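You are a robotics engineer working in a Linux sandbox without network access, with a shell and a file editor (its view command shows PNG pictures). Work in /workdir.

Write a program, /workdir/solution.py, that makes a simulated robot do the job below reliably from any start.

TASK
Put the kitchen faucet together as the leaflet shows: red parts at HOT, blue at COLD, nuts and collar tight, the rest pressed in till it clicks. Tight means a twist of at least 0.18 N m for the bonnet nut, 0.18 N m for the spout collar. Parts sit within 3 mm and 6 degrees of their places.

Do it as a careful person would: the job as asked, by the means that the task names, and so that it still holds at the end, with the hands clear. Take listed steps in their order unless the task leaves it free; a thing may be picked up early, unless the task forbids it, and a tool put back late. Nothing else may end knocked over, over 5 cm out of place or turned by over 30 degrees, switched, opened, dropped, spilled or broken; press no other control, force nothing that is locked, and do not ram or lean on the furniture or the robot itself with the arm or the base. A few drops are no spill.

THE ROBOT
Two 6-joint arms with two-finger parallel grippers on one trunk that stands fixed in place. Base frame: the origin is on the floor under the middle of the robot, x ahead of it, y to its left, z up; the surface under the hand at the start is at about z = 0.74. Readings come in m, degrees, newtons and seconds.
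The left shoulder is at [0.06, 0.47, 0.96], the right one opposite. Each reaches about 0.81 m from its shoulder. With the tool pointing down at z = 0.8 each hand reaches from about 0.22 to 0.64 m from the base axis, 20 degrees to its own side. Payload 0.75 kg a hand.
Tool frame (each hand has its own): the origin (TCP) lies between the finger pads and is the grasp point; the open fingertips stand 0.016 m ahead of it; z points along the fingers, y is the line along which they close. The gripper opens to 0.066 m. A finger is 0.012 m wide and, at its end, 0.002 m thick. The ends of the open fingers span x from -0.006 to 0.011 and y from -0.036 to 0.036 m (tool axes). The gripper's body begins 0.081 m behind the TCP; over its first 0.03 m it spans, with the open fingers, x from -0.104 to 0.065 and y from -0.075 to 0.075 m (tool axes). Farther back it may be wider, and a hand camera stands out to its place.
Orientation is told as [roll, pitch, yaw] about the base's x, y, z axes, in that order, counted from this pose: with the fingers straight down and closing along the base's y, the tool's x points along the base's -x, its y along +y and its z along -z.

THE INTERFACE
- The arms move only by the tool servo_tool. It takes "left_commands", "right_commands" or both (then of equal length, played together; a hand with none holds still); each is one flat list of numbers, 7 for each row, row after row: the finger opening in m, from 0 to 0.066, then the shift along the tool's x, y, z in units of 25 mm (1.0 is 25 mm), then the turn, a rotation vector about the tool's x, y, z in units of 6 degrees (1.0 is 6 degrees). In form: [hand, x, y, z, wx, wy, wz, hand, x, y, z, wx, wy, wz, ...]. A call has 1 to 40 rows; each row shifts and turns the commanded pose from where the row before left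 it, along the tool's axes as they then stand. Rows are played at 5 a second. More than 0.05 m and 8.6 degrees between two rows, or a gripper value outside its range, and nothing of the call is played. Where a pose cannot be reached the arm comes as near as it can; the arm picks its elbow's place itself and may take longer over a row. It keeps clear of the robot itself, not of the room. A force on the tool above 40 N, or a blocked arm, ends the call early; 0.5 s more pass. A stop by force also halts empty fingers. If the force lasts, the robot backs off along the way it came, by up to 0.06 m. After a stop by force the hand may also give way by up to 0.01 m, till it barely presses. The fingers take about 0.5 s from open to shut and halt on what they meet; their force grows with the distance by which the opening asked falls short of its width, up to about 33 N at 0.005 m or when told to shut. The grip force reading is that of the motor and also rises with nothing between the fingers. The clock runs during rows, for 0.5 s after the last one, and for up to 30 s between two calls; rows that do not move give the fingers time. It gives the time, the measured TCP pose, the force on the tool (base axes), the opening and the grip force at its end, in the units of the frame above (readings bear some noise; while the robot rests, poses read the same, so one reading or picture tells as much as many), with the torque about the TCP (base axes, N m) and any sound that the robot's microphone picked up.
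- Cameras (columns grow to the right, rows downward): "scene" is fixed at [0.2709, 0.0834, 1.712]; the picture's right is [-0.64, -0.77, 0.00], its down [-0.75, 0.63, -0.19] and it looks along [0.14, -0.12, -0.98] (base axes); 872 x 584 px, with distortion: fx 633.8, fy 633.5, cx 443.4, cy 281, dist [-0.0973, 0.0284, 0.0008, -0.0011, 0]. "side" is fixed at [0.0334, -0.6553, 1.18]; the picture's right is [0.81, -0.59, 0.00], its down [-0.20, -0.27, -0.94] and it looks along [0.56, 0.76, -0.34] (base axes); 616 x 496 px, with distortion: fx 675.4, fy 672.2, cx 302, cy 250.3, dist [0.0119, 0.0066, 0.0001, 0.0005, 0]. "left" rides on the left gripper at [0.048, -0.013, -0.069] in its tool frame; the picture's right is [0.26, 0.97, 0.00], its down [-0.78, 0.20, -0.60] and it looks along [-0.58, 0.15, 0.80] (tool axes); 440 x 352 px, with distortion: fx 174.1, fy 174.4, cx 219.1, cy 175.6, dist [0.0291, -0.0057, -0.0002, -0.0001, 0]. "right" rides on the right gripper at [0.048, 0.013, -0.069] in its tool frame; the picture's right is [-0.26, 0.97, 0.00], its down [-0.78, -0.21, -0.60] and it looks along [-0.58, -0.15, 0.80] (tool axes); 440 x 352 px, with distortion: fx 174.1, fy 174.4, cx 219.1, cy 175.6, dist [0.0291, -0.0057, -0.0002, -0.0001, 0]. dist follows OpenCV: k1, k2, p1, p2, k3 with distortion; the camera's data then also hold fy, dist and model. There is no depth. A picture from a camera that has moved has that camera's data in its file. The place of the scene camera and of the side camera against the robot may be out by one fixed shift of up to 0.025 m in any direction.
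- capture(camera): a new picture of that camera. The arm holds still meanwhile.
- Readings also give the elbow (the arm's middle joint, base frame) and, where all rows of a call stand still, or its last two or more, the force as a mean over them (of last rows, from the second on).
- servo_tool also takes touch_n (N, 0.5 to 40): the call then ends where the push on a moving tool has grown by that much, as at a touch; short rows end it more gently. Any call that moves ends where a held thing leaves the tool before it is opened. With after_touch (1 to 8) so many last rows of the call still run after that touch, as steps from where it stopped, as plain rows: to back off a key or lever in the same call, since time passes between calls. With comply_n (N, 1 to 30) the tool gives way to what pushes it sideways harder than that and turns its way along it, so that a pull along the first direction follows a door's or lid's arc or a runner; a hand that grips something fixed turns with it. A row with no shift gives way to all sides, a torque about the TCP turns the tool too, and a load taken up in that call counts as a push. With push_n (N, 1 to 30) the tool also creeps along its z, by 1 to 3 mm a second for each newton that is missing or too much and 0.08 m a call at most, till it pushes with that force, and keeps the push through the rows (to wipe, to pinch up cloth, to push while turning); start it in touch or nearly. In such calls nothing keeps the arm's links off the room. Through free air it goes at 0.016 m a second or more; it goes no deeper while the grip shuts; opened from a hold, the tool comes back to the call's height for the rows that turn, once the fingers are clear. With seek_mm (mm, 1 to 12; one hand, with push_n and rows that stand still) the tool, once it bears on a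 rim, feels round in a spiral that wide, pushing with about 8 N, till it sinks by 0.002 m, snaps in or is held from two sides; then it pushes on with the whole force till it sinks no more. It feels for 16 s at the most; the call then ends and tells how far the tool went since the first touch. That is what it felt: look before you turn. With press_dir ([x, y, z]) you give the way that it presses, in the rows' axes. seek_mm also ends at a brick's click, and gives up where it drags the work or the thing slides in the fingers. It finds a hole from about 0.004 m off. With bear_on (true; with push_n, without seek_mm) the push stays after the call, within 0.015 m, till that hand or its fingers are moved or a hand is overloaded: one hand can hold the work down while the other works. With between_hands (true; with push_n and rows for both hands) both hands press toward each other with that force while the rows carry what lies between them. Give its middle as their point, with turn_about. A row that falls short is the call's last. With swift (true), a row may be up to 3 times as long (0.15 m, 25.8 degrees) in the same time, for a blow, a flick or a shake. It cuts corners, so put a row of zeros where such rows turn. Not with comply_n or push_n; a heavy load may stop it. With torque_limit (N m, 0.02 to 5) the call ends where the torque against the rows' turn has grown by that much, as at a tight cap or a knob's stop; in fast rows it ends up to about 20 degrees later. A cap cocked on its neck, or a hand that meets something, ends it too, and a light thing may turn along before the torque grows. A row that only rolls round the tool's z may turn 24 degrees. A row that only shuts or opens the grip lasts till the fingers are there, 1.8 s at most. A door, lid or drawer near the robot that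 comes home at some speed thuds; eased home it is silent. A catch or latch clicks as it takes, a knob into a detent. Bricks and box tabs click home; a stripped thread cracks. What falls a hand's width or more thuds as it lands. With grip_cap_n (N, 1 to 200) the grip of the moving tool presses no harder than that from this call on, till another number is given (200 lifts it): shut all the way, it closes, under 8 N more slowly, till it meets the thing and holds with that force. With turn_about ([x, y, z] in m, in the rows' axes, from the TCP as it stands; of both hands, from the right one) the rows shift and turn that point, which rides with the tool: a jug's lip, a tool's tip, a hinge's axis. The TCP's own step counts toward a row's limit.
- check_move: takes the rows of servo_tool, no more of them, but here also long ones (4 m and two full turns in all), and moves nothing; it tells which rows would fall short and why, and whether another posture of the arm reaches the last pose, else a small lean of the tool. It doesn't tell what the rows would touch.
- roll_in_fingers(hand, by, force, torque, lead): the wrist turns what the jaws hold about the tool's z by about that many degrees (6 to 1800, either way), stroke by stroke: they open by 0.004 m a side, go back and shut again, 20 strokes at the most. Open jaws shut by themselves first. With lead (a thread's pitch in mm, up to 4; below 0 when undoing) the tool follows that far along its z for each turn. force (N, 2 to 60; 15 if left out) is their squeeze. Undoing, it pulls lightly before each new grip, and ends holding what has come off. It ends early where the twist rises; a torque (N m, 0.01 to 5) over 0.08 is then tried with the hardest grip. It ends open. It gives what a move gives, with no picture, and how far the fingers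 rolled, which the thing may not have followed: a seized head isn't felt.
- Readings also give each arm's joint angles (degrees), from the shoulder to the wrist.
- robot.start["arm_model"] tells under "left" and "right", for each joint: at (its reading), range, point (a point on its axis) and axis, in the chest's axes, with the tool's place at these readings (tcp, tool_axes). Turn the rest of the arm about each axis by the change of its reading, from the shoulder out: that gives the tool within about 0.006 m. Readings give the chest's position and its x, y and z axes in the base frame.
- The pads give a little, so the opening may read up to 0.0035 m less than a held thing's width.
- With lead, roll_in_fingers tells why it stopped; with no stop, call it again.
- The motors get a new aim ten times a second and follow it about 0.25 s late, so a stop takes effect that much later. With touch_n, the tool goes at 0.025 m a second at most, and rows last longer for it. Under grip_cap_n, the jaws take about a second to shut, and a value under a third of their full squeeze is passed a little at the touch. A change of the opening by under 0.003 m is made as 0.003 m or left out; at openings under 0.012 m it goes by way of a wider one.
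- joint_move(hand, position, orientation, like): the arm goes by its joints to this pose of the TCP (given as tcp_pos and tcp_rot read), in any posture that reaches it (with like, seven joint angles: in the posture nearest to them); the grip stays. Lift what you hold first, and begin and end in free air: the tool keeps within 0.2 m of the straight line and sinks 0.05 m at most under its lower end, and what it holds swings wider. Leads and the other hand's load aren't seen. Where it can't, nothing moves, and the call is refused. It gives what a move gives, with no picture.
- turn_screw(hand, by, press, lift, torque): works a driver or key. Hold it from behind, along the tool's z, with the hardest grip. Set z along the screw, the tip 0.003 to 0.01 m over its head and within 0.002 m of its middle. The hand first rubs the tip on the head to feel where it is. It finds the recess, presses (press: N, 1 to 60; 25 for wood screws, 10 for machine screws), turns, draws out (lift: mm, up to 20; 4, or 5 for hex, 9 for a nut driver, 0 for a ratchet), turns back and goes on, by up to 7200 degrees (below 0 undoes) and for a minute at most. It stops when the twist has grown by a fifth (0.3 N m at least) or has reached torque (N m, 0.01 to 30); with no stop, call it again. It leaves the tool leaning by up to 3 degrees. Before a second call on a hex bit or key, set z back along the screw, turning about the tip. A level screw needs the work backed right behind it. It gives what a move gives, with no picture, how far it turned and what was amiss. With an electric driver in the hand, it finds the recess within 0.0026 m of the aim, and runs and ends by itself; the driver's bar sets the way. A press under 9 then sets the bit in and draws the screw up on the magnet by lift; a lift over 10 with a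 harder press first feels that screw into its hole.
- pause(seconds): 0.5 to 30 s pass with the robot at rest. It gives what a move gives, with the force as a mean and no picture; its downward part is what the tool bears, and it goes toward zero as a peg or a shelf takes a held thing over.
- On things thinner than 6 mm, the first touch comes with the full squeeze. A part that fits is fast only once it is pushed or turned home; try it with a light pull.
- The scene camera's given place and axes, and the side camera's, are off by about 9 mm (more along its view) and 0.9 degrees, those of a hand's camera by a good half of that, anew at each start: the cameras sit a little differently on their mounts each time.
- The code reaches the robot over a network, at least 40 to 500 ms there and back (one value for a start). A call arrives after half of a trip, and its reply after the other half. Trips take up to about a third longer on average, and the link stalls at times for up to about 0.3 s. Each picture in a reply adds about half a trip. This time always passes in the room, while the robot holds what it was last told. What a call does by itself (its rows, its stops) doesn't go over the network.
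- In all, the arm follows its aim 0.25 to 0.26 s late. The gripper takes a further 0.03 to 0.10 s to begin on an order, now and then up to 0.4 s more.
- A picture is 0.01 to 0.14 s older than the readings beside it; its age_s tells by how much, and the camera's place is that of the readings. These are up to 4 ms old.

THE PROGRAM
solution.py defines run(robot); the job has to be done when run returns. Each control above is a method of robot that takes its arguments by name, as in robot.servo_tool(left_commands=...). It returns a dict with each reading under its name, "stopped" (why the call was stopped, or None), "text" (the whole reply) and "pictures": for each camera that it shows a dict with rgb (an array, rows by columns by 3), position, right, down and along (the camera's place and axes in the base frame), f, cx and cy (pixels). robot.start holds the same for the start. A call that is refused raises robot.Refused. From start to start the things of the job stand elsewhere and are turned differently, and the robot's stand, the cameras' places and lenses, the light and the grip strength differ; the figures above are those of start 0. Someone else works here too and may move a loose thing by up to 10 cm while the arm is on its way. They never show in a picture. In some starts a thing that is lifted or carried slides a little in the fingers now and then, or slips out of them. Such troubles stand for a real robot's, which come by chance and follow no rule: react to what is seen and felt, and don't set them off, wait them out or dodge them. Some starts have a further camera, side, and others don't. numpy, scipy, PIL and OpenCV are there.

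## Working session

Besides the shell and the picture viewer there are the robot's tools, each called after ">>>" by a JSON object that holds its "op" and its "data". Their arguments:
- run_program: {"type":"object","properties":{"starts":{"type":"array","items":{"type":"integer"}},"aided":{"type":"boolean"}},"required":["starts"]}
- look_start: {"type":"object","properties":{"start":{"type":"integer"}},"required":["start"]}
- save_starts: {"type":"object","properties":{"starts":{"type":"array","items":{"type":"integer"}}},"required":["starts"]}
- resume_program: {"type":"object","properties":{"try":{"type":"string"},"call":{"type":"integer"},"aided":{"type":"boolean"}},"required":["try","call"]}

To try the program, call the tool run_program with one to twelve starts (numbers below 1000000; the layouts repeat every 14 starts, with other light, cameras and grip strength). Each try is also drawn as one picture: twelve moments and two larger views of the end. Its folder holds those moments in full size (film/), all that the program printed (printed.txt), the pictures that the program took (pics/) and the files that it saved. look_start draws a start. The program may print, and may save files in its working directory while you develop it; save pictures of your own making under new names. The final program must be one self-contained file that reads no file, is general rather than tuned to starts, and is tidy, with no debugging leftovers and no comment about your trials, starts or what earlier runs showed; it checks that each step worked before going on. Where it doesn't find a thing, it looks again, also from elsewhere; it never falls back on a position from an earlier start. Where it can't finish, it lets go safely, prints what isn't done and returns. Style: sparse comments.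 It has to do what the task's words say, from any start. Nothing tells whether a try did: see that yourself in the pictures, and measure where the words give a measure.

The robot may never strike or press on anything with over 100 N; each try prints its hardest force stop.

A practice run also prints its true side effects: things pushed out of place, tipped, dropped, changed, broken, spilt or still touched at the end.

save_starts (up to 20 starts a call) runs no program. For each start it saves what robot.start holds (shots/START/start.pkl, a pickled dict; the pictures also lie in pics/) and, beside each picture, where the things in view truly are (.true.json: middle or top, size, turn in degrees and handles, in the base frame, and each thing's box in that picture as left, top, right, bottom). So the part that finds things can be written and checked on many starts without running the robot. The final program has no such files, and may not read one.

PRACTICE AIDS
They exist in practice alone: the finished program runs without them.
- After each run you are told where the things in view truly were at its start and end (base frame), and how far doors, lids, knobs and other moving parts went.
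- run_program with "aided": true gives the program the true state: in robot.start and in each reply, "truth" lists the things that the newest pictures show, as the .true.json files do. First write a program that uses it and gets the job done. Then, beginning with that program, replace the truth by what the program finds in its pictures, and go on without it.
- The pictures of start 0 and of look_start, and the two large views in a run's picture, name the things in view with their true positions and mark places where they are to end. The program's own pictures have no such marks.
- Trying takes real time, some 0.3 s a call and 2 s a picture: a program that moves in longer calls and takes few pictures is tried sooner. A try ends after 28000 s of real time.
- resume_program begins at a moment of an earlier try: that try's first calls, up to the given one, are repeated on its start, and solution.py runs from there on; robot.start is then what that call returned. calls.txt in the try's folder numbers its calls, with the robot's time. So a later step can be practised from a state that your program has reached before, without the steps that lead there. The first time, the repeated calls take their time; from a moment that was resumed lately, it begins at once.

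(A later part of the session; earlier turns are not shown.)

```bash
cd /workdir && cat src/a_geom.py src/b_vision.py
```

```text
import itertools

import cv2
import numpy as np
from numpy.linalg import inv, norm, solve
from scipy.spatial.transform import Rotation

MM, DEG = 1e-3, np.pi / 180
UP = np.array([0., 0., 1.])
DOWNWARD = np.diag([-1., 1., -1.])


# ---------------------------------------------------------------- geometry

def expm(v):
    return cv2.Rodrigues(np.asarray(v, float))[0]


def logm(R):
    return Rotation.from_matrix(R).as_rotvec()


def pose(p=(0, 0, 0), R=np.eye(3)):
    T = np.eye(4)
    T[:3, :3], T[:3, 3] = R, p
    return T


def twist(v):
    return pose(v[:3], expm(v[3:]))


def untwist(T):
    return np.r_[T[:3, 3], logm(T[:3, :3])]


def upright(p, yaw=0.):
    return pose(p, expm(UP * yaw))


def apply(T, P):
    return np.asarray(P) @ T[:3, :3].T + T[:3, 3]


def adjoint(T):
    """Carries a small twist from T's own frame to the outer one."""
    R = T[:3, :3]
    return np.block([[R, np.cross(T[:3, 3], R.T).T], [np.zeros((3, 3)), R]])


def nearest_rotation(columns):
    u, _, v = np.linalg.svd(np.array(columns, float).T)
    return u @ v


def spread(mm, deg):
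    """Covariance of a pose from its standard deviations."""
    return np.diag(np.r_[np.ones(3) * mm * MM, np.ones(3) * deg * DEG] ** 2)


def wrap(a, period=2 * np.pi):
    return (a + period / 2) % period - period / 2


def heading(a):
    return np.array([np.cos(a), np.sin(a), 0.])


def hand_pose(p, azimuth, lean=0.):
    """Tool pose with the fingers down, leaning toward the azimuth."""
    return pose(p, expm(UP * azimuth) @ expm([0, -lean, 0]) @ DOWNWARD)


# ---------------------------------------------------------------- edge fitting

ANY, RED, BLUE, BRASS, GREY, DARK, WHITE = range(7)
HUES = np.array([[0, 0, 0], [1, -.7, -.3], [-.8, 0, .8], [.45, .45, -.9], [-.8, 0, .8],
                 [-.33, -.33, -.33], [.33, .33, .33]])


class Picture:
    def __init__(self, data):
        self.rgb = cv2.GaussianBlur(data["rgb"].astype(np.float32), (0, 0), .6)
        self.f = np.array([data["f"], data.get("fy", data["f"])])
        self.centre = np.array([data["cx"], data["cy"]])
        self.dist = np.array(data.get("dist", np.zeros(5)))
        self.T = pose(data["position"], nearest_rotation([data[k] for k in ("right", "down", "along")]))
        self.free = np.ones(self.rgb.shape[:2], np.uint8)

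    def pixels(self, X):
        n = np.clip(X[..., :2] / np.maximum(X[..., 2:], 1e-4), -1.9, 1.9)
        x, y, k = n[..., 0], n[..., 1], self.dist
        r = x * x + y * y
        g = 1 + r * (k[0] + r * k[1])
        return np.stack([x * g + 2 * k[2] * x * y + k[3] * (r + 2 * x * x),
                         y * g + 2 * k[3] * x * y + k[2] * (r + 2 * y * y)], -1) * self.f + self.centre

    def shows(self, X, u):
        h, w = self.free.shape
        i, j = np.round(u[..., 1]).astype(int), np.round(u[..., 0]).astype(int)
        inside = (X[..., 2] > .008) & (i > 1) & (j > 1) & (i < h - 2) & (j < w - 2)
        return inside & (self.free[np.clip(i, 0, h - 1), np.clip(j, 0, w - 1)] > 0)

    def sample(self, u, image=None):
        u = u.astype(np.float32)
        return cv2.remap(self.rgb if image is None else image, u[..., 0], u[..., 1],
                         cv2.INTER_LINEAR, borderMode=cv2.BORDER_REPLICATE)

    def cover(self, X, margin=3):
        """Marks the hull of points in the camera's frame as hidden."""
        hull = cv2.convexHull(np.round(self.pixels(X)).astype(np.int32))
        cv2.fillConvexPoly(self.free, hull, 0)
        cv2.polylines(self.free, [hull], True, 0, 2 * margin)

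    def project(self, T, edges):
        """Pixels, outward normals and visibility of edge points."""
        P, tangent, outward, _ = edges
        X = apply(T, P)
        u = self.pixels(X)
        t, o = (self.pixels(apply(T, P + 1e-4 * d)) - u for d in (tangent, outward))
        n = np.c_[t[:, 1], -t[:, 0]] / (norm(t, axis=1)[:, None] + 1e-12)
        return u, n * np.where((n * o).sum(1) < 0, -1, 1)[:, None], self.shows(X, u)

    def probe(self, u, n, kind, reach):
        """Offset along each normal to the likeliest edge, and its weight."""
        s = np.arange(-reach - 1, reach + 1.01, .5)
        side = np.c_[-n[:, 1], n[:, 0]]
        line = sum(self.sample(u[:, None] + n[:, None] * s[:, None] + a * side[:, None]) for a in (-1, 0, 1)) / 3
        light = line.mean(2)
        step = (line[:, :-2] - line[:, 2:]) / (light.mean(1)[:, None, None] + 15)
        tint = line / (light[..., None] + 10)
        along = lambda g: np.maximum(np.einsum("nsc,nc->ns", g, HUES[kind]), 0)
        e = np.where(np.isin(kind, (RED, BLUE, DARK, WHITE))[:, None], along(step), norm(step, axis=2) / 1.7)
        if reach > 2.5:
            e = np.where(((kind > ANY) & (kind < DARK))[:, None], along(tint[:, :-2] - tint[:, 2:]), e)
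        peak = (e[:, 1:-1] >= e[:, :-2]) & (e[:, 1:-1] > e[:, 2:])
        score = peak * np.sqrt(e[:, 1:-1]) * np.exp(-(s[2:-2] / reach) ** 2)
        i, j = np.arange(len(u)), score.argmax(1) + 1
        a, b, c = e[i, j - 1], e[i, j], e[i, j + 1]
        offset = s[j + 1] + .5 * np.clip(.5 * (a - c) / np.minimum(a - 2 * b + c, -1e-9), -.5, .5)
        return offset, (score.max(1) > 0) * b ** 2 / (b ** 2 + .05 ** 2)


class Fit:
    """Fits a model's edges to views, given as pairs of a picture and its camera's pose.

    T is the model's pose and cov how far it may be off, in its own frame."""

    def __init__(self, views, model, T, cov, reaches=(4, 3, 2, 1.5, 1.5)):
        x, prior = np.zeros(6), inv(cov)
        self.T, self.info, self.quality, self.support = T, np.zeros((6, 6)), 0., 0.
        for reach in reaches:
            found = [self.match(pic, inv(camera) @ T, x, model, reach) for pic, camera in views]
            found = [f for f in found if f]
            if not found:
                return
            misses = lambda x: np.concatenate([f[0](x) for f in found])
            weight = np.concatenate([f[1] for f in found])
            r, sigma, step = misses(x), max(.3, reach / 4), np.zeros(6)
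            J = np.stack([(misses(x + e * 1e-5) - r) / 1e-5 for e in np.eye(6)], 1)
            for power in (1, 1, 2, 2):
                w = weight / (1 + ((r + J @ step) / sigma) ** 2) ** power / (2 * sigma) ** 2
                H = J.T @ (J * w[:, None])
                step = -solve(H + prior, J.T @ (w * r) + prior @ x)
            x = x + step
        hits = weight * (abs(misses(x)) < .8)
        self.T, self.info, self.quality, self.support = T @ twist(x), H, hits.mean(), hits.sum()
        self.cov, self.surprise = inv(H + prior), np.sqrt(x @ prior @ x)

    @staticmethod
    def match(pic, T, x, model, reach):
        edges = model(inv(T @ twist(x))[:3, 3])
        u, n, ok = pic.project(T @ twist(x), edges)
        if ok.sum() < 8:
            return None
        P, u, n = edges[0][ok], u[ok], n[ok]
        offset, weight = pic.probe(u, n, edges[3][ok], reach)
        target = u + n * offset[:, None]
        return lambda x: ((pic.pixels(apply(T @ twist(x), P)) - target) * n).sum(1), weight


def survey(pic, T, model, moves, blur=1.5):
    """Edge evidence for a model at T in the camera's frame after each of the moves."""
    edges = model(inv(T)[:3, 3])
    n, kind = pic.project(T, edges)[1], edges[3]
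    image = cv2.GaussianBlur(pic.rgb, (0, 0), blur)
    light = image.mean(2, keepdims=True) + 10
    field = np.dstack([image / light, np.log(light)])
    gx, gy = (cv2.Sobel(field, cv2.CV_32F, *d) / 8 for d in ((1, 0), (0, 1)))
    tinted = (kind > ANY) & (kind < DARK)
    mix = np.c_[HUES[kind] * tinted[:, None], np.where(kind == DARK, -.5, .5) * ~tinted]
    scores = []
    for chunk in np.array_split(T @ moves, len(moves) // 2000 + 1):
        X = edges[0] @ chunk[:, :3, :3].transpose(0, 2, 1) + chunk[:, None, :3, 3]
        u = pic.pixels(X)
        g = -((pic.sample(u, gx) * n[:, :1] + pic.sample(u, gy) * n[:, 1:]) * mix).sum(2)
        g = np.where(kind == ANY, abs(g) / 2, g) * pic.shows(X, u)
        scores.append(np.sqrt(np.clip(g, 0, .1)).sum(1))
    return np.concatenate(scores)


def search(view, model, T, cov, moves, tries=5, blur=1.5, reaches=(6, 4, 3, 2, 1.5, 1.5)):
    """The best fit among the most promising of the moves."""
    scores, fits = survey(view[0], inv(view[1]) @ T, model, moves, blur), []
    for _ in range(tries):
        best = moves[scores.argmax()]
        fits.append(Fit([view], model, T @ best, cov, reaches))
        scores[(abs(moves - best)[:, :3] / [.06, .06, .06, .003]).max((1, 2)) < 1] = -1
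    return max(fits, key=lambda f: f.support * f.quality)


def lattice(*ranges):
    """All moves by x, y, z and yaw from four lists."""
    x, y, z, a = (g.ravel() for g in np.meshgrid(*ranges))
    moves = np.tile(np.eye(4), (len(x), 1, 1))
    moves[:, :3, 3] = np.c_[x, y, z]
    moves[:, :2, :2] = np.c_[np.cos(a), -np.sin(a), np.sin(a), np.cos(a)].reshape(-1, 2, 2)
    return moves


def span(half, step):
    n = int(round(half / step))
    return np.arange(-n, n + 1) * step


# A model maps the eye's place to its visible edges: points, tangents, outward directions, kinds.

def segment(a, b, outward, kind, step=2 * MM):
    a, b = np.array(a, float), np.array(b, float)
    n = max(1, int(norm(b - a) / step + .437))
    P = a + (b - a) * (np.arange(n)[:, None] + .5) / n
    return P, np.tile((b - a) / norm(b - a), (n, 1)), np.tile(outward, (n, 1)), np.full(n, kind)


def ring(centre, r, kind, n=32):
    a = np.arange(n) * 2 * np.pi / n
    out = np.c_[np.cos(a), np.sin(a), 0 * a]
    return centre + r * out, np.cross(UP, out), out, np.full(n, kind)


def flanks(centre, r, z0, z1, eye, kind):
    d = eye[:2] - centre[:2]
    if norm(d) < 1.1 * r:
        return []
    outs = [heading(np.arctan2(d[1], d[0]) + s * np.arccos(r / norm(d))) for s in (1, -1)]
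    return [segment(centre + r * o + z0 * UP, centre + r * o + z1 * UP, o, kind) for o in outs]


def joined(pieces):
    return [np.concatenate(x) for x in zip(*pieces)]


def behind_cylinder(P, eye, centre, r, z0, z1):
    d, q = eye - P + 1e-9, P - centre
    a, b, c = (d[:, :2] ** 2).sum(1), (q * d)[:, :2].sum(1), (q[:, :2] ** 2).sum(1) - r * r
    root = np.sqrt(np.maximum(b * b - a * c, 0))
    ends = np.sort((np.array([z0, z1]) - q[:, 2:]) / d[:, 2:])
    return np.minimum(np.minimum((root - b) / a, ends[:, 1]), 1) > np.maximum(np.maximum(-(root + b) / a, ends[:, 0]), 0)


def behind_box(P, eye, low, high):
    a, b = ((np.array(c) - P) / (eye - P + 1e-9) for c in (low, high))
    return np.minimum(np.maximum(a, b).min(1), 1) > np.maximum(np.minimum(a, b).max(1), 0)
```

```bash
cd /workdir && cat src/c_models.py src/d_arm.py
```

```text
# ---------------------------------------------------------------- shapes

TABLE, SLAB, DECK, PORT_TOP = .74, .7908, .8098, .835
HOT, MIDDLE, COLD = (np.array([0, y, 0.]) for y in (.1016, 0, -.1016))
PORTS = [(HOT, 13.95 * MM, 10.13 * MM), (MIDDLE, 15.45 * MM, 12.2 * MM), (COLD, 13.95 * MM, 10.13 * MM)]


def rectangle(x0, x1, y0, y1, z):
    corners = np.array([(x0, y0, z), (x1, y0, z), (x1, y1, z), (x0, y1, z)])
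    for a, b in zip(corners, np.roll(corners, 1, 0)):
        yield a, b, (a + b) / 2 - corners.mean(0)


def faucet_body(eye):
    pieces = []
    for a, b, out in rectangle(-.0643, .0643, -.159, .159, SLAB):
        drop = .02 * UP * ((eye - a) @ out > 0)
        pieces.append(segment(a - drop, b - drop, out / 20 - drop, GREY, 5 * MM))
    for s, kind in ((1, RED), (-1, BLUE)):
        pieces += [segment(*side, kind, 2.5 * MM) for side in rectangle(-.05875, -.03673, s * .0766, s * .1266, SLAB)]
    for centre, outer, bore in PORTS:
        top = centre + PORT_TOP * UP
        rim = ring(top, outer, BRASS)
        rim[3][rim[2] @ (eye - top) > outer] = ANY
        pieces += [rim, ring(top, bore, ANY)] + flanks(centre, outer, DECK + .003, PORT_TOP - .002, eye, BRASS)
    edges = joined(pieces)
    hidden = behind_box(edges[0], eye, (-.031, -.135, SLAB), (.031, .135, DECK + MM))
    for centre, outer, _ in PORTS:
        hidden |= behind_cylinder(edges[0], eye, centre, outer - .4 * MM, SLAB, PORT_TOP - .4 * MM)
    return [e[~hidden] for e in edges]


def finger_section(width, side, back):
    """Corners of a finger's cross-section, so many mm behind its tip."""
    front, rear = 8.33 + .2 * back, -1.5 - .359 * back
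    inner, outer = (side * (width / 2 / MM + y) for y in (.101 * back, 1.71 + .448 * back))
    return np.c_[[front, front, rear, rear], [inner, outer, outer, inner], np.full(4, 15.8 - back)] * MM


def fingers(width):
    def model(eye):
        pieces = []
        for side in (1, -1):
            tip, near, far = (finger_section(width, side, back) for back in (0, 22, 45))
            faces = side * np.cross(near - tip, np.roll(tip, -1, 0) - tip)
            faces /= norm(faces, axis=1)[:, None]
            seen = ((eye - tip) * faces).sum(1) > 0
            for i in range(4):
                if seen[i] != seen[i - 1]:
                    pieces.append(segment(tip[i], (near if i in (1, 2) else far)[i], faces[i] + faces[i - 1], DARK, 1.5 * MM))
                if seen[i]:
                    pieces.append(segment(tip[i], tip[(i + 1) % 4], UP, DARK))
        return joined(pieces)
    return model


def gripper_hulls(width):
    for side in (1, -1):
        yield np.r_[finger_section(width, side, 0), finger_section(width, side, 72)]
        yield np.array([(x, side * (width / 2 + y), z) for x in (-.03, .021)
                        for y, z in ((.008, -.036), (.026, -.036), (.036, -.05), (.036, -.075), (.01, -.075))])
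    yield np.array(list(itertools.product((-.1, .0), (-.075, .075), (-.069, -.072))))


NEAR, ROUND, FAR = 1, 0, -1


class Part:
    """A round part, in mm from its foot: solids (radius, from, to), rims (radius, height, kind, side)
    and walls (radius, from, to, kind)."""

    def __init__(self, name, solids, rims, walls=()):
        self.name, self.solids = name, np.array(solids) * MM
        self.rims = [(r * MM, z * MM, kind, side) for r, z, kind, side in rims]
        self.walls = [(r * MM, z0 * MM, z1 * MM, kind) for r, z0, z1, kind in walls]
        self.radius, _, self.height = self.solids.max(0)

    def pieces(self, eye):
        for r, z, kind, side in self.rims:
            rim = ring(z * UP, r, kind, 16 + 2 * int(r / MM))
            yield [e[side * (rim[2] @ eye - r) >= 0] for e in rim]
        for r, z0, z1, kind in self.walls:
            yield from flanks(np.zeros(3), r, z0, z1, eye, kind)

    def hides(self, P, eye):
        return np.any([behind_cylinder(P, eye, np.zeros(3), r - .5 * MM, z0, z1 - 1.5 * MM) for r, z0, z1 in self.solids], 0)

    def hulls(self):
        return [np.r_[ring(z0 * UP, r, 0, 12)[0], ring(z1 * UP, r, 0, 12)[0]] for r, z0, z1 in self.solids]

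    def __call__(self, eye):
        edges = joined(self.pieces(eye))
        seen = ~self.hides(edges[0], eye)
        return [e[seen] for e in edges]


class Handle(Part):
    def balls(self):
        return [23.7 * MM * heading(a) + 22 * MM * UP for a in np.arange(4) * np.pi / 2]

    def pieces(self, eye):
        yield from super().pieces(eye)
        for ball in self.balls():
            out = ball * [1, 1, 0] / norm(ball[:2])
            across = np.cross(out, eye - ball) / norm(np.cross(out, eye - ball))
            for side in (across, -across):
                yield segment(ball - .012 * out + .0028 * side, ball - .005 * out + .0028 * side, side, GREY, 1.5 * MM)
            along = np.cross(eye - ball, across) / norm(eye - ball)
            a = np.radians(np.arange(-120, 121, 24))[:, None]
            rim = np.cos(a) * along + np.sin(a) * across
            yield ball + .0048 * rim, np.cos(a) * across - np.sin(a) * along, rim, np.full(len(a), GREY)

    def hulls(self):
        cube = np.array(list(itertools.product((-.005, .005), repeat=3)))
        return super().hulls() + [np.r_[ball + cube, ball * [0, 0, 1] + cube] for ball in self.balls()]


def cartridge(name, colour):
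    return Part(name, [(10, 0, 25), (12.45, 25, 28), (8.2, 28, 40), (3.9, 40, 56)],
                [(3.25, 56, ANY, ROUND), (8, 38.4, colour, FAR), (8.2, 28, colour, NEAR), (3.9, 40, ANY, NEAR),
                 (12.45, 28, ANY, ROUND), (12.45, 25, ANY, NEAR)],
                [(3.9, 41, 55, ANY), (8.2, 29, 38, colour), (10, 15, 24, ANY)])


def button(name, colour):
    return Part(name, [(3.5, 0, 5), (9.3, 5, 15)], [(9, 14, colour, FAR), (9, 5, colour, NEAR)], [(9.1, 6, 13, colour)])


RED_CARTRIDGE, BLUE_CARTRIDGE = cartridge("red cartridge", RED), cartridge("blue cartridge", BLUE)
RED_BUTTON, BLUE_BUTTON = button("red button", RED), button("blue button", BLUE)
NUT = Part("bonnet nut", [(17, 16, 18.2), (18.9, 0, 16)],
           [(17, 18.2, ANY, ROUND), (8.55, 16.8, ANY, ROUND), (18.9, 1.2, BRASS, NEAR)], [(18.9, 2, 15, BRASS)])
COLLAR = Part("spout collar", [(18.5, 23, 25.1), (20.4, 0, 23)], [(18.45, 25.1, GREY, ROUND), (9.72, 23.95, ANY, ROUND)])
HANDLE = Handle("cross handle", [(14.5, 0, 6), (11, 6, 32.1)], [(11, 32.1, GREY, ROUND), (4.5, 31.3, ANY, ROUND)])
BUSHING = Part("spout bushing", [(12, 0, 20), (13.3, 20, 29)],
               [(13, 29, WHITE, ROUND), (9.2, 29, ANY, ROUND), (13.3, 20, ANY, NEAR)], [(13.3, 21, 28, ANY)])


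# ---------------------------------------------------------------- one arm

class Trouble(Exception):
    pass


JOINTS = [0, 1, 3, 4, 5, 6]
OPEN = .066
SAG = np.array([.14, 1.03, .65, -.08, -.03, .09]) * DEG
FRICTION = np.array([.2, .68, .34, .15, .08, .28]) * DEG
STIFFNESS = np.array([45, 255, 210, 10, 40, 10.])
CALIBRATION_PRIOR = 1 / np.r_[.03, .03, .003, [2.5 * DEG] * 6, [6 * MM] * 3, [.5 * DEG] * 3] ** 2
VIEW_NOISE = spread(.35, .12)


class Arm:
    """Moves one arm in the faucet's frame, calibrated by what its camera sees."""

    def __init__(self, robot, side):
        self.robot, self.side, self.sign = robot, side, 1 if side == "left" else -1
        start, model = robot.start, robot.start["arm_model"][side]
        chest = pose(start["chest position"], nearest_rotation(start["chest axes"]))
        self.zero = np.radians(model["at"])[JOINTS]
        self.limits = np.radians(model["range"])[JOINTS] + np.array([4, -4]) * DEG
        self.points = apply(chest, np.array(model["point"])[JOINTS])
        axes = np.array(model["axis"])[JOINTS] @ chest[:3, :3].T
        self.axes = axes / norm(axes, axis=1)[:, None]
        self.rest = chest @ pose(model["tcp"], nearest_rotation(model["tool_axes"]))
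        self.base, self.errors, self.sightings = np.eye(4), np.zeros(15), []
        self.cov, self.fix = np.diag(1 / CALIBRATION_PRIOR), np.eye(4)
        self.read(start)
        self.mount = inv(self.chain(self.q)[0]) @ Picture(start["pictures"][side]).T
        self.finger_fit = None
        self.opening, self.sag, self.drift, self.rub = OPEN, SAG.copy(), np.zeros(6), np.zeros(6)
        self.aim, self.load = self.q - SAG, np.zeros(6)

    # Kinematics

    def chain(self, q):
        """Tool pose and Jacobian in the base frame, as the motors reckon them."""
        T, points, axes = np.eye(4), [], []
        for point, axis, turn in zip(self.points, self.axes, q - self.zero):
            points.append(apply(T, point))
            axes.append(T[:3, :3] @ axis)
            R = expm(axis * turn)
            T = T @ pose(point - R @ point, R)
        T, axes = T @ self.rest, np.array(axes)
        return T, np.r_[np.cross(axes, T[:3, 3] - np.array(points)).T, axes.T]

    def forward(self, q):
        """True tool pose and Jacobian in the faucet's frame."""
        T, J = self.chain(q + self.errors[3:9])
        B = self.fix @ pose(self.errors[:3]) @ self.base
        return B @ T, np.kron(np.eye(2), B[:3, :3]) @ J

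    @property
    def tool(self):
        return self.forward(self.q)[0]

    @property
    def eye(self):
        return self.mount @ twist(self.errors[9:])

    def azimuth(self, p):
        d = p - apply(pose(self.errors[:3]) @ self.base, self.points[1])
        return np.arctan2(d[1], d[0])

    def inverse(self, goal, seed=None):
        """Joint angles for a tool pose, or None if it's out of easy reach."""
        q = seed
        if seed is None:
            q = np.array([0, 25, 75, 0, 70, 0]) * DEG
            q[0] = self.azimuth(self.forward(q)[0][:3, 3]) - self.azimuth(goal[:3, 3])
            turn = self.forward(q)[0][:3, :3].T @ goal[:3, 1]
            q[5] = np.arctan2(turn[0], turn[1])
        for _ in range(25):
            T, J = self.forward(q)
            e = np.r_[goal[:3, 3] - T[:3, 3], logm(goal[:3, :3] @ T[:3, :3].T)]
            if abs(e).max() < 2e-5:
                q = wrap(q)
                inside = ((q > self.limits[:, 0]) & (q < self.limits[:, 1])).all()
                return q if inside and q[2] > 24 * DEG and q[4] > 12 * DEG and abs(q[3]) < 80 * DEG else None
            step = solve(J.T @ J + 1e-6 * np.eye(6), J.T @ e)
            q = q + step / max(1, abs(step).max() / .4)
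        return None

    # Motion

    def read(self, reply):
        get = lambda name: np.array(reply[f"{self.side}_{name}"], float)
        q = np.radians(get("joint angles"))[JOINTS]
        T, J = self.chain(q)
        R = Rotation.from_euler("xyz", get("tcp_rot"), degrees=True).as_matrix() @ DOWNWARD
        e, w = np.r_[get("tcp_pos") - T[:3, 3], logm(R @ T[:3, :3].T)], np.repeat([100., 1.], 3)
        self.q = q + solve(J.T * w @ J + np.eye(6), J.T * w @ e)
        self.width, self.squeeze = float(get("width")), float(get("gripper_force"))
        self.force = self.base[:3, :3] @ get("mean force" if f"{self.side}_mean force" in reply else "force")
        self.torque = self.base[:3, :3] @ get("wrist_torque")
        self.reply = reply

    def play(self, aims, opening=None, rest=1, **options):
        """Sends joint aims as rows of the tool's steps. Tells whether all of them ran."""
        self.opening = self.opening if opening is None else float(np.clip(opening, 0, OPEN))
        rows, before = [], self.chain(self.aim)[0]
        for aim in [*aims, *[aims[-1] if len(aims) else self.aim] * rest]:
            after = self.chain(aim)[0]
            step = untwist(inv(before) @ after)
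            n = int(max(norm(step[:3]) / .049, norm(step[3:]) / (8.4 * DEG))) + 1
            for i in range(n):
                shift = expm(-step[3:] * i / n) @ step[:3] / n
                rows.append(([self.opening, *(shift / .025), *(step[3:] / n / (6 * DEG))], aim))
            before = after
        for i in range(0, len(rows), 40):
            numbers = [round(float(x), 6) for row, _ in rows[i:i + 40] for x in row]
            reply = self.robot.servo_tool(**{self.side + "_commands": numbers}, **options)
            self.read(reply)
            self.aim = rows[i:i + 40][-1][1]
            if reply["stopped"] or any("out of reach" in key for key in reply):
                self.forget()
                return False
        return True

    def forget(self):
        """Takes the command to lie where the arm would rest by itself."""
        self.drift, self.rub, self.load = np.zeros((3, 6))
        self.aim = self.q - self.sag

    def jump(self, q):
        """Goes to joint angles through free air, which also pins down the command."""
        self.sag, self.drift, self.rub = SAG.copy(), np.zeros(6), np.zeros(6)
        self.aim = q - SAG
        T = self.chain(self.aim)[0]
        angles = Rotation.from_matrix(T[:3, :3] @ DOWNWARD).as_euler("xyz", degrees=True)
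        self.read(self.robot.joint_move(hand=self.side, position=T[:3, 3].tolist(), orientation=angles.tolist(),
                                        like=np.insert(np.degrees(self.aim), 2, 0).tolist()))

    def follow(self, path, load=None, tip=(0, 0, 0), **options):
        """Runs through joint angles, leading each joint by its sag and friction.

        In contact, the load is the force and moment that a point of the tool is to end up exerting."""
        aims, last, before = [], self.q, self.load
        self.load = np.zeros(6) if load is None else np.r_[load, 0, 0, 0][:6]
        path = list(path) + [path[-1]] * (int(norm((self.load - before)[:3]) / 4) + 1 - len(path))
        for i, q in enumerate(path):
            self.rub = np.clip(self.rub + (q - last) / (.04 * DEG), -1, 1)
            lead = np.zeros(6)
            if load is None:
                self.drift = self.drift * np.exp(-abs(q - last) / (3 * DEG))
            else:
                T, J = self.forward(q)
                wrench = before + (self.load - before) * (i + 1) / len(path)
                lead = (adjoint(pose(-T[:3, :3] @ tip)) @ J).T @ wrench / STIFFNESS
                self.rub = np.where(abs(q - last) < .5 * DEG, np.clip(self.rub + lead / (.1 * DEG), -1, 1), self.rub)
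            aims.append(q - self.sag - self.drift * (load is None) + FRICTION * self.rub + lead)
            last = q
        done = self.play(aims, **options)
        if done and load is None:
            self.drift = self.q - self.aim + FRICTION * self.rub - self.sag
            self.sag, self.drift = self.sag + .2 * self.drift, .8 * self.drift
        return done

    def route(self, goal, pace=.035):
        """Joint angles along a straight line to a tool pose, eased at both ends."""
        end, here = self.inverse(goal), self.tool
        if end is None:
            raise Trouble(f"the {self.side} hand can't reach {goal[:3, 3].round(3)}")
        n = int(1.5 * max(norm(goal[:3, 3] - here[:3, 3]) / pace, abs(end - self.q).max() / (8 * DEG))) + 1
        path = []
        for s in np.arange(1, n + 1) / n:
            s = s * s * (3 - 2 * s)
            guess = self.q + s * (end - self.q)
            q = self.inverse(pose(here[:3, 3] + s * (goal[:3, 3] - here[:3, 3]), self.forward(guess)[0][:3, :3]), guess)
            path.append(guess if q is None else q)
        return path

    def move(self, goal, pace=.035, **options):
        return self.follow(self.route(goal, pace), **options)

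    def miss(self, goal, tip=(0, 0, 0)):
        """How far a point of the tool, and the tool's turn, fall short of a pose."""
        T = self.tool
        return np.r_[apply(goal, tip) - apply(T, tip), logm(goal[:3, :3] @ T[:3, :3].T)]

    def settle(self, goal, tip=(0, 0, 0), within=.7 * MM, tries=6):
        """Creeps up on a pose, mostly with the big joints, which take finer steps."""
        weight = 1 / np.array([.2 * MM, .2 * MM, .6 * MM, .5 * DEG, .5 * DEG, DEG]) ** 2
        for _ in range(tries):
            e = self.miss(goal, tip)
            if norm(e[:2]) < within and abs(e[2]) < 2 * within and norm(e[3:]) < DEG:
                return True
            T, J = self.forward(self.q)
            J = adjoint(pose(-T[:3, :3] @ tip)) @ J
            cost = 1 / (np.array([1, 1, 1, .5, .5, .7]) * DEG) ** 2
            for _ in range(2):
                step = solve(J.T * weight @ J + np.diag(cost), J.T * weight @ e)
                idle = abs(step) < np.array([.04, .07, .05, .3, .3, .4]) * DEG
                cost[idle] = 1e12
            self.follow([self.q + step * ~idle], rest=1)
        return False

    def grip(self, opening, **options):
        self.play([], opening, rest=3, **options)

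    # Sight

    def look(self):
        pic = Picture(self.robot.capture(camera=self.side)["pictures"][self.side])
        pic.T = self.tool @ self.eye
        for hull in gripper_hulls(self.width):
            pic.cover(apply(inv(self.eye), hull))
        return pic

    def find_fingers(self):
        """Places the camera against the open fingers."""
        pic = self.look()
        pic.free[:] = 1
        moves = lattice(span(.014, .002), span(.014, .002), span(.018, .002), [0])
        fit = search((pic, self.mount), fingers(self.width), np.eye(4), spread(4, .5), moves, 4)
        if fit.quality < .7:
            return False
        eye = inv(fit.T) @ self.mount
        self.finger_fit = eye, inv(inv(adjoint(eye).T @ fit.info @ adjoint(eye) + np.eye(6)) + spread(.2, .15))
        self.calibrate()
        return True

    def camera_jacobian(self, q):
        T, J = self.forward(q)
        back = adjoint(inv(self.eye)) @ np.kron(np.eye(2), T[:3, :3].T)
        return T @ self.eye, np.c_[back[:, :3], back @ J, np.eye(6)]

    def calibrate(self):
        """Solves for the base's shift, the joints' offsets and the camera's mounting."""
        self.fix = np.eye(4)
        for _ in range(3):
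            terms = []
            for q, seen, weight in self.sightings:
                camera, J = self.camera_jacobian(q)
                terms.append((untwist(inv(seen) @ camera), J, weight))
            if self.finger_fit:
                terms.append((untwist(inv(self.finger_fit[0]) @ self.eye), np.eye(15)[9:], self.finger_fit[1]))
            step = np.zeros(15)
            for robust in (0, .1, .1, .1):
                A, b = np.diag(CALIBRATION_PRIOR), CALIBRATION_PRIOR * self.errors
                for e, J, W in terms:
                    left = e + J @ step
                    JW = J.T @ W / (1 + robust * left @ W @ left)
                    A, b = A + JW @ J, b + JW @ e
                step = -solve(A, b)
            self.errors, self.cov = self.errors + step, inv(A)
            if abs(step).max() < 5e-4:
                break

    def register(self, pic, model=faucet_body):
        """Refines the calibration, and the picture's pose, by the faucet in it."""
        J = adjoint(pic.T) @ self.camera_jacobian(self.q)[1]
        cov = J @ self.cov @ J.T + 4 * adjoint(pic.T) @ VIEW_NOISE @ adjoint(pic.T).T
        near = adjoint(pose(-SLAB * UP))[:3]
        doubt = np.sqrt(np.diag(near @ cov @ near.T).max())
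        if doubt > 3 * MM:
            wide = span(min(3 * doubt, .052), .004)
            moves = lattice(wide, wide, [0], span(8 * DEG, 2 * DEG))
            fit = search((pic, pic.T), model, np.eye(4), 2 * cov, moves, reaches=(9, 6, 4, 3, 2, 1.5, 1.5))
        else:
            fit = Fit([(pic, pic.T)], model, np.eye(4), 2 * cov)
        if fit.quality < .5 or fit.support < 40:
            return False
        seen = inv(fit.T) @ pic.T
        weight = inv(inv(adjoint(seen).T @ fit.info @ adjoint(seen) + np.eye(6)) + VIEW_NOISE)
        self.sightings.append((self.q, seen, weight))
        self.calibrate()
        camera = self.tool @ self.eye
        pic.T = camera @ twist(VIEW_NOISE @ weight @ untwist(inv(camera) @ seen))
        self.fix = pic.T @ inv(camera)
        return True
```

```bash
cd /workdir && cat lib.py dev.py exp.py solution.py o.sh mont.py util.py
```

```text
import glob as _g
for _f in sorted(_g.glob('/workdir/src/*.py')): exec(compile(open(_f).read(),_f,'exec'))
import pickle,sys,time
from mont import mont,grid
np.set_printoptions(precision=2,suppress=True,linewidth=190)
S6=np.r_[[1000]*3,[1/DEG]*3]
def overlay(pic,L,s=2,gamma=.7,crop=None,mask=True):
    """L: list of (T model->camera, model, colour)"""
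    im=cv2.resize((255*(np.clip(pic.rgb[...,::-1],0,255)/255.)**gamma).astype(np.uint8),None,fx=s,fy=s,interpolation=cv2.INTER_CUBIC)
    if mask:
        cs=cv2.findContours(cv2.resize(1-pic.free,None,fx=s,fy=s,interpolation=cv2.INTER_NEAREST),cv2.RETR_LIST,cv2.CHAIN_APPROX_SIMPLE)[0]; cv2.drawContours(im,cs,-1,(255,128,0),1)
    for T,model,col in L:
        E=model(inv(T)[:3,3]); u,n,ok=pic.project(T,E)
        for p in u[ok]: cv2.circle(im,tuple(np.round(((p+.5)*s-.5)*16).astype(int).tolist()),12,col,-1,cv2.LINE_AA,4)
    if crop is not None: im=im[crop[1]*s:crop[3]*s,crop[0]*s:crop[2]*s]
    return im
from lib import *
import os,traceback
class Proxy:
    def __init__(s,robot): s._r=robot; s.start=robot.start; s.Refused=robot.Refused; s.n=0; s.log=[]; s.truth=robot.start.get('truth'); s.time=0
    def __getattr__(s,name):
        def f(**k):
            s.n+=1
            r=getattr(s._r,name)(**k)
            if r.get('truth'): s.truth=r['truth']
            s.time=r.get('time',s.time)
            s.log.append((s.n,name,k,{a:b for a,b in r.items() if a not in('pictures',)}))
            return r
        return f
LOG=[None]
def say(*a):
    if LOG[0] is None: LOG[0]=open('out.txt','w')
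    print(*a,file=LOG[0],flush=True)
def extras(r): return {k:str(v)[:110] for k,v in r.items() if not k.startswith(('left_','right_','chest','text','truth','pictures','time','stops so','stopped in')) and 'joints allow' not in k and v is not None}
def show(a,tag='',goal=None):
    T=a.tool; say(a.robot.n,f't{a.robot.time:.0f}',tag,a.side[0],'p',(T[:3,3]*1000).round(1) if goal is None else (a.miss(goal)*S6).round(1),'F',a.force.round(1),'M',a.torque.round(2),'w',round(a.width*1000,1),a.squeeze,'lag',np.degrees(a.q-a.aim).round(1),extras(a.reply) or '')
def checkpoint(name,arms,**extra):
    rb=arms[0].robot
    pickle.dump((rb.n,[{k:v for k,v in a.__dict__.items() if k!='robot'} for a in arms],extra),open(f'ck_{name}.pkl','wb')); say('CHECKPOINT',name,rb.n)
def restore(path,rb):
    n,ds,extra=pickle.load(open(path,'rb')); rb.n=n; arms=[]
    for d in ds: a=Arm.__new__(Arm); a.__dict__.update(d); a.robot=rb; arms.append(a); a.__dict__.setdefault('load',np.zeros(6))
    return arms,extra
SHOTS=[]
def keep(pic,a,tag,**k): SHOTS.append(dict(tag=tag,side=a.side if a else None,pic=slim(pic),tool=a.tool if a else None,eye=a.eye if a else None,w=a.width if a else None,truth=a.robot.truth if a else None,**k))
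def slim(pic): d=dict(pic.__dict__); d['rgb']=d['rgb'].astype(np.float16); d['free']=d['free'].copy(); return d
def fat(d): p=Picture.__new__(Picture); p.__dict__.update(d); p.rgb=p.rgb.astype(np.float32); return p
def shots(run):
    S=pickle.load(open(f'/workdir/runs/{run}/shots.pkl','rb'))
    for s in S: s['pic']=fat(s['pic'])
    return S
def harness(f):
    def run(robot):
        rb=Proxy(robot); LOG[0]=None; SHOTS.clear()
        try: f(rb)
        except Exception: say(traceback.format_exc()); print(traceback.format_exc()[-600:])
        finally: pickle.dump(SHOTS,open('shots.pkl','wb')); pickle.dump(rb.log,open('log.pkl','wb'))
    return run
from dev import *
def park(a):
    p=apply(a.base,[.25,a.sign*.3,1.]); a.jump(a.inverse(hand_pose(p,0)))
def setup(rb):
    arms=[Arm(rb,s) for s in('left','right')]
    for a in arms[::-1]: park(a)
    pic=Picture(rb.capture(camera='scene')['pictures']['scene']); c=adjoint(pose(SLAB*UP))
    f=search((pic,pic.T),faucet_body,pose([.5,0,0]),c@spread(10,[1,1,3])@c.T,lattice(span(.12,.005),span(.12,.005),[0],span(15*DEG,3*DEG)),blur=2)
    B=inv(upright(apply(f.T,SLAB*UP)*[1,1,0],logm(f.T[:3,:3])[2])); keep(pic,None,'scene',F=f.T)
    for a in arms:
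        a.base=B; s=a.sign
        for i,(p,az,th) in enumerate([((-.11,.10,.99),-10,0),((-.07,.10,.95),-60,0),((-.07,.10,.95),-130,0),((-.07,.08,.94),30,0),((0,.10,.93),-40,10),((0,.08,.90),-70,20),((0,0,.92),-45,28),((-.09,0,.9),-30,10)]):
            a.move(hand_pose(np.array(p)*[1,s,1],az*s*DEG,th*DEG))
            if i==0: say('fingers',a.find_fingers())
            pic=a.look(); T0=pic.T; ok=a.register(pic); say(a.side,i,ok,(untwist(inv(T0)@pic.T)*S6).round(1)); keep(pic,a,'cal')
        say(a.errors[:3]*1000,np.degrees(a.errors[3:9]),a.errors[9:]*S6)
        a.move(hand_pose([-.15,s*.1,1.0],-20*s*DEG)); park(a)
    return arms
def true_base(arms):
    l,r=[apply(pose(a.errors[:3])@a.base,a.points[1]) for a in arms]; d=l-r
    return upright((l+r)/2*[1,1,0],np.arctan2(d[1],d[0])-np.pi/2)@pose([-.06,0,0])
def where(arms,name,T=None):
    B=true_base(arms); T=T or arms[0].robot.start['truth']
    return sorted([(apply(B,t['centre']),t) for t in T if t['name']==name],key=lambda c:-c[0][1])
def locate(a,part,p,wide=.012,yaw=None):
    pic=a.look(); a.register(pic); T=upright(p,yaw or 0)
    f=search((pic,pic.T),part,T,spread([2,2,.3],[.3,.3,.01 if yaw is None else 5]),lattice(span(wide,.001),span(wide,.001),[0],[0] if yaw is None else span(12*DEG,4*DEG)),3,blur=1,reaches=(3,2,1.5,1.5))
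    say('locate',part.name,round(f.quality,2),(f.T[:3,3]-p)*1000); keep(pic,a,'locate',part=part.name,T=f.T); return f.T
def inspect(a,part,held,tag='held'):
    pic=a.look(); R=np.kron(np.eye(2),held[:3,:3]); cov=R.T@spread([1.5,.3,.7],[1,2,1 if part is HANDLE else .3])@R; C=adjoint(inv(held)@pose([.003,0,.011],held[:3,:3])); cov=C@cov@C.T
    f=Fit([(pic,a.eye)],part,held,cov); say('held',round(f.quality,2),(untwist(f.T@inv(held))*S6).round(1),'foot',f.T[:3,3]*1000,'sd',np.sqrt(np.diag(f.cov))*S6)
    keep(pic,a,tag,part=part.name,held=f.T)
    for H in part.hulls(): pic.cover(apply(inv(a.eye)@f.T,H))
    return f.T,pic
PAD=np.array([.0034,0,.011])
def pick(a,part,p,gz,az,lean,w,yaw=None):
    """gz: height of pad centre over foot"""
    G=lambda p:hand_pose(p+gz*UP,az,lean)@pose(-PAD)
    a.move(pose(UP*.09)@G(p),opening=w); a.move(pose(UP*(part.height-gz+.015))@G(p)); T=locate(a,part,p,yaw=yaw); g=G(T[:3,3])
    a.move(g,pace=.012); a.settle(g,PAD,1*MM); show(a,'at',g); T=locate(a,part,T[:3,3],.002,yaw=None if yaw is None else logm(T[:3,:3])[2]); a.grip(0); show(a,'grip',g)
    held=inv(a.tool)@T; held[1,3]=0
    a.move(pose(UP*.035)@a.tool,pace=.01); held,_=inspect(a,part,held); a.move(pose(UP*(.93-a.tool[2,3]))@a.tool)
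    return held
def aimed(a,held,p,az):
    """tool pose that puts the part's foot upright at p with the tool's heading az"""
    T=inv(held); y=T[:3,1]; return upright(p,az+np.pi/2-np.arctan2(y[1],y[0]))@T
def foot(a,held,tag,port):
    T=a.tool@held; say(a.robot.n,f't{a.robot.time:.0f}',tag,'foot',((T[:3,3]-port)*1000).round(1),'tilt',np.degrees(T[:2,2]).round(1),'F',a.force.round(1),'M',a.torque.round(2),'w',round(a.width*1000,1),'lag',np.degrees(a.q-a.aim).round(1),extras(a.reply) or '')
import sys; sys.path.insert(0,'/workdir')
from exp import *
def main(rb):
    arms,e=restore('/workdir/runs/007_start0/ck_hover.pkl',rb); L,R=arms; a=L; held=e['held']; tip=held[:3,3]
    port=HOT+UP*PORT_TOP; az=a.azimuth(port); lean=10*DEG
    for z in(0,-4,-12,-25): a.move(aimed(a,held,port+UP*z*MM,az),pace=.004,load=np.zeros(3)); foot(a,held,f'z{z}',port)
    for F in(5,10,20,30,33,0,-3,-6):
        a.move(aimed(a,held,port-UP*.025,az),load=-UP*F,tip=tip,rest=3); foot(a,held,f'F{F}',port)
    a.move(aimed(a,held,port-UP*.025,az),pace=.004,load=-UP*10,tip=tip); a.move(aimed(a,held,port-UP*.025,az),load=-UP*0,tip=tip); foot(a,held,'back',port)
    a.grip(.04); a.move(pose(UP*.08)@a.tool)
    c,t=where(arms,'bonnet nut')[0]; p=c*[1,1,0]+UP*.74
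    held=pick(a,NUT,p,.011,a.azimuth(p),lean,.06); tip=held[:3,3]; az0=az; az=az0+45*DEG
    a.move(aimed(a,held,port+UP*.08,az)); a.move(aimed(a,held,port+UP*.036,az),pace=.01)
    held,pic=inspect(a,NUT,held); say(a.register(pic),untwist(a.fix)*S6); keep(pic,a,'hover',held=held)
    g=aimed(a,held,port+UP*.01,az); a.move(g,pace=.006); say(a.settle(g,tip,.8*MM,4)); foot(a,held,'hover',port); checkpoint('nut',arms,held=held)
    for z in(4,1,-1,-3,-5,-8):
        a.move(aimed(a,held,port+UP*z*MM,az),pace=.004,load=np.zeros(3)); foot(a,held,f'z{z}',port)
        if (a.tool@held)[2,3]-port[2]>(z+2.5)*MM: break
    for k in range(6):
        for da in(45,15,-15,-45):
            z=(a.tool@held)[2,3]-port[2]; a.move(aimed(a,held,port+UP*z,az0+da*DEG),load=-UP*4,tip=tip,torque_limit=.4); foot(a,held,f'k{k} {da} {np.degrees(np.arctan2(*a.tool[:2,1]*[-1,1])-az0):.1f}',port)
        z=(a.tool@held)[2,3]-port[2]; a.move(aimed(a,held,port+UP*z,az0-45*DEG),load=UP*0,tip=tip); a.grip(.052); a.move(aimed(a,held,port+UP*z,az0+45*DEG)); a.grip(0); h2,_=inspect(a,NUT,held)
    checkpoint('nut2',arms,held=held)
run=harness(main)
d=$(ls -d runs/* | tail -1); [ -n "$2" ] && d=runs/$2; echo $d; sed 's/  */ /g; s/\[ /[/g; s/ \]/]/g' $d/out.txt | tail -n +${1:-1} | cut -c1-${W:-260}
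import cv2, numpy as np, sys
def mont(files,out='v/a.png',cols=3,s=1.0,crop=None,label=True):
    ims=[]
    for f in files:
        im=cv2.imread(f) if isinstance(f,str) else f
        if crop: im=im[crop[1]:crop[3],crop[0]:crop[2]]
        im=cv2.resize(im,None,fx=s,fy=s,interpolation=cv2.INTER_CUBIC if s>1 else cv2.INTER_AREA)
        if label and isinstance(f,str): cv2.putText(im,f.split('/')[-1][:-4],(3,14),0,0.5,(0,255,0),1)
        ims.append(im)
    H=max(i.shape[0] for i in ims); W=max(i.shape[1] for i in ims)
    cols=min(cols,len(ims)); rows=(len(ims)+cols-1)//cols
    c=np.zeros((rows*H,cols*W,3),np.uint8)
    for j,im in enumerate(ims): c[(j//cols)*H:(j//cols)*H+im.shape[0],(j%cols)*W:(j%cols)*W+im.shape[1]]=im
    cv2.imwrite(out,c)
if __name__=='__main__':
    mont(sys.argv[3:],cols=int(sys.argv[1]),s=float(sys.argv[2]))
def grid(f,s=2,crop=None,step=20,gamma=0.7):
    im=cv2.imread(f) if isinstance(f,str) else f
    x0,y0,x1,y1=crop or (0,0,im.shape[1],im.shape[0])
    im=(255*(im[y0:y1,x0:x1]/255.)**gamma).astype(np.uint8)
    im=cv2.resize(im,None,fx=s,fy=s,interpolation=cv2.INTER_CUBIC)
    for x in range(-(-x0//step)*step,x1,step):
        X=int((x-x0+.5)*s); cv2.putText(im,str(x),(X-10,12),0,0.35,(0,255,0),1)
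        for y in range(-(-y0//step)*step,y1,step): cv2.circle(im,(X,int((y-y0+.5)*s)),1,(0,255,0),-1)
    for y in range(-(-y0//step)*step,y1,step): cv2.putText(im,str(y),(0,int((y-y0+.5)*s)+4),0,0.35,(0,255,0),1)
    return im
import numpy as np, cv2, json, pickle, glob
from scipy.spatial.transform import Rotation as Rot
def camR(p): 
    R=np.array([p['right'],p['down'],p['along']],float).T
    u,s,v=np.linalg.svd(R); return u@v
def Kof(p): return np.array([[p['f'],0,p['cx']],[0,p['fy'],p['cy']],[0,0,1.]])
def back(p,uv,z):
    n=cv2.undistortPoints(np.array(uv,float).reshape(-1,1,2),Kof(p),np.array(p['dist'],float)).reshape(-1,2)
    d=np.c_[n,np.ones(len(n))]@camR(p).T; o=np.array(p['position'])
    return o+d*((z-o[2])/d[:,2])[:,None]
def proj(p,X):
    Y=(np.array(X,float).reshape(-1,3)-p['position'])@camR(p)
    return cv2.projectPoints(Y,np.zeros(3),np.zeros(3),Kof(p),np.array(p['dist'],float))[0].reshape(-1,2)
def start(i): return pickle.load(open(f'/workdir/shots/{i}/start.pkl','rb'))
def truth(i):
    T={}
    for f in glob.glob(f'/workdir/shots/{i}/pics/*.true.json'):
        for t in json.load(open(f))['things']: T[(t['name'],tuple(t['centre']))]=t
    return [T[k] for k in sorted(T)]
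```

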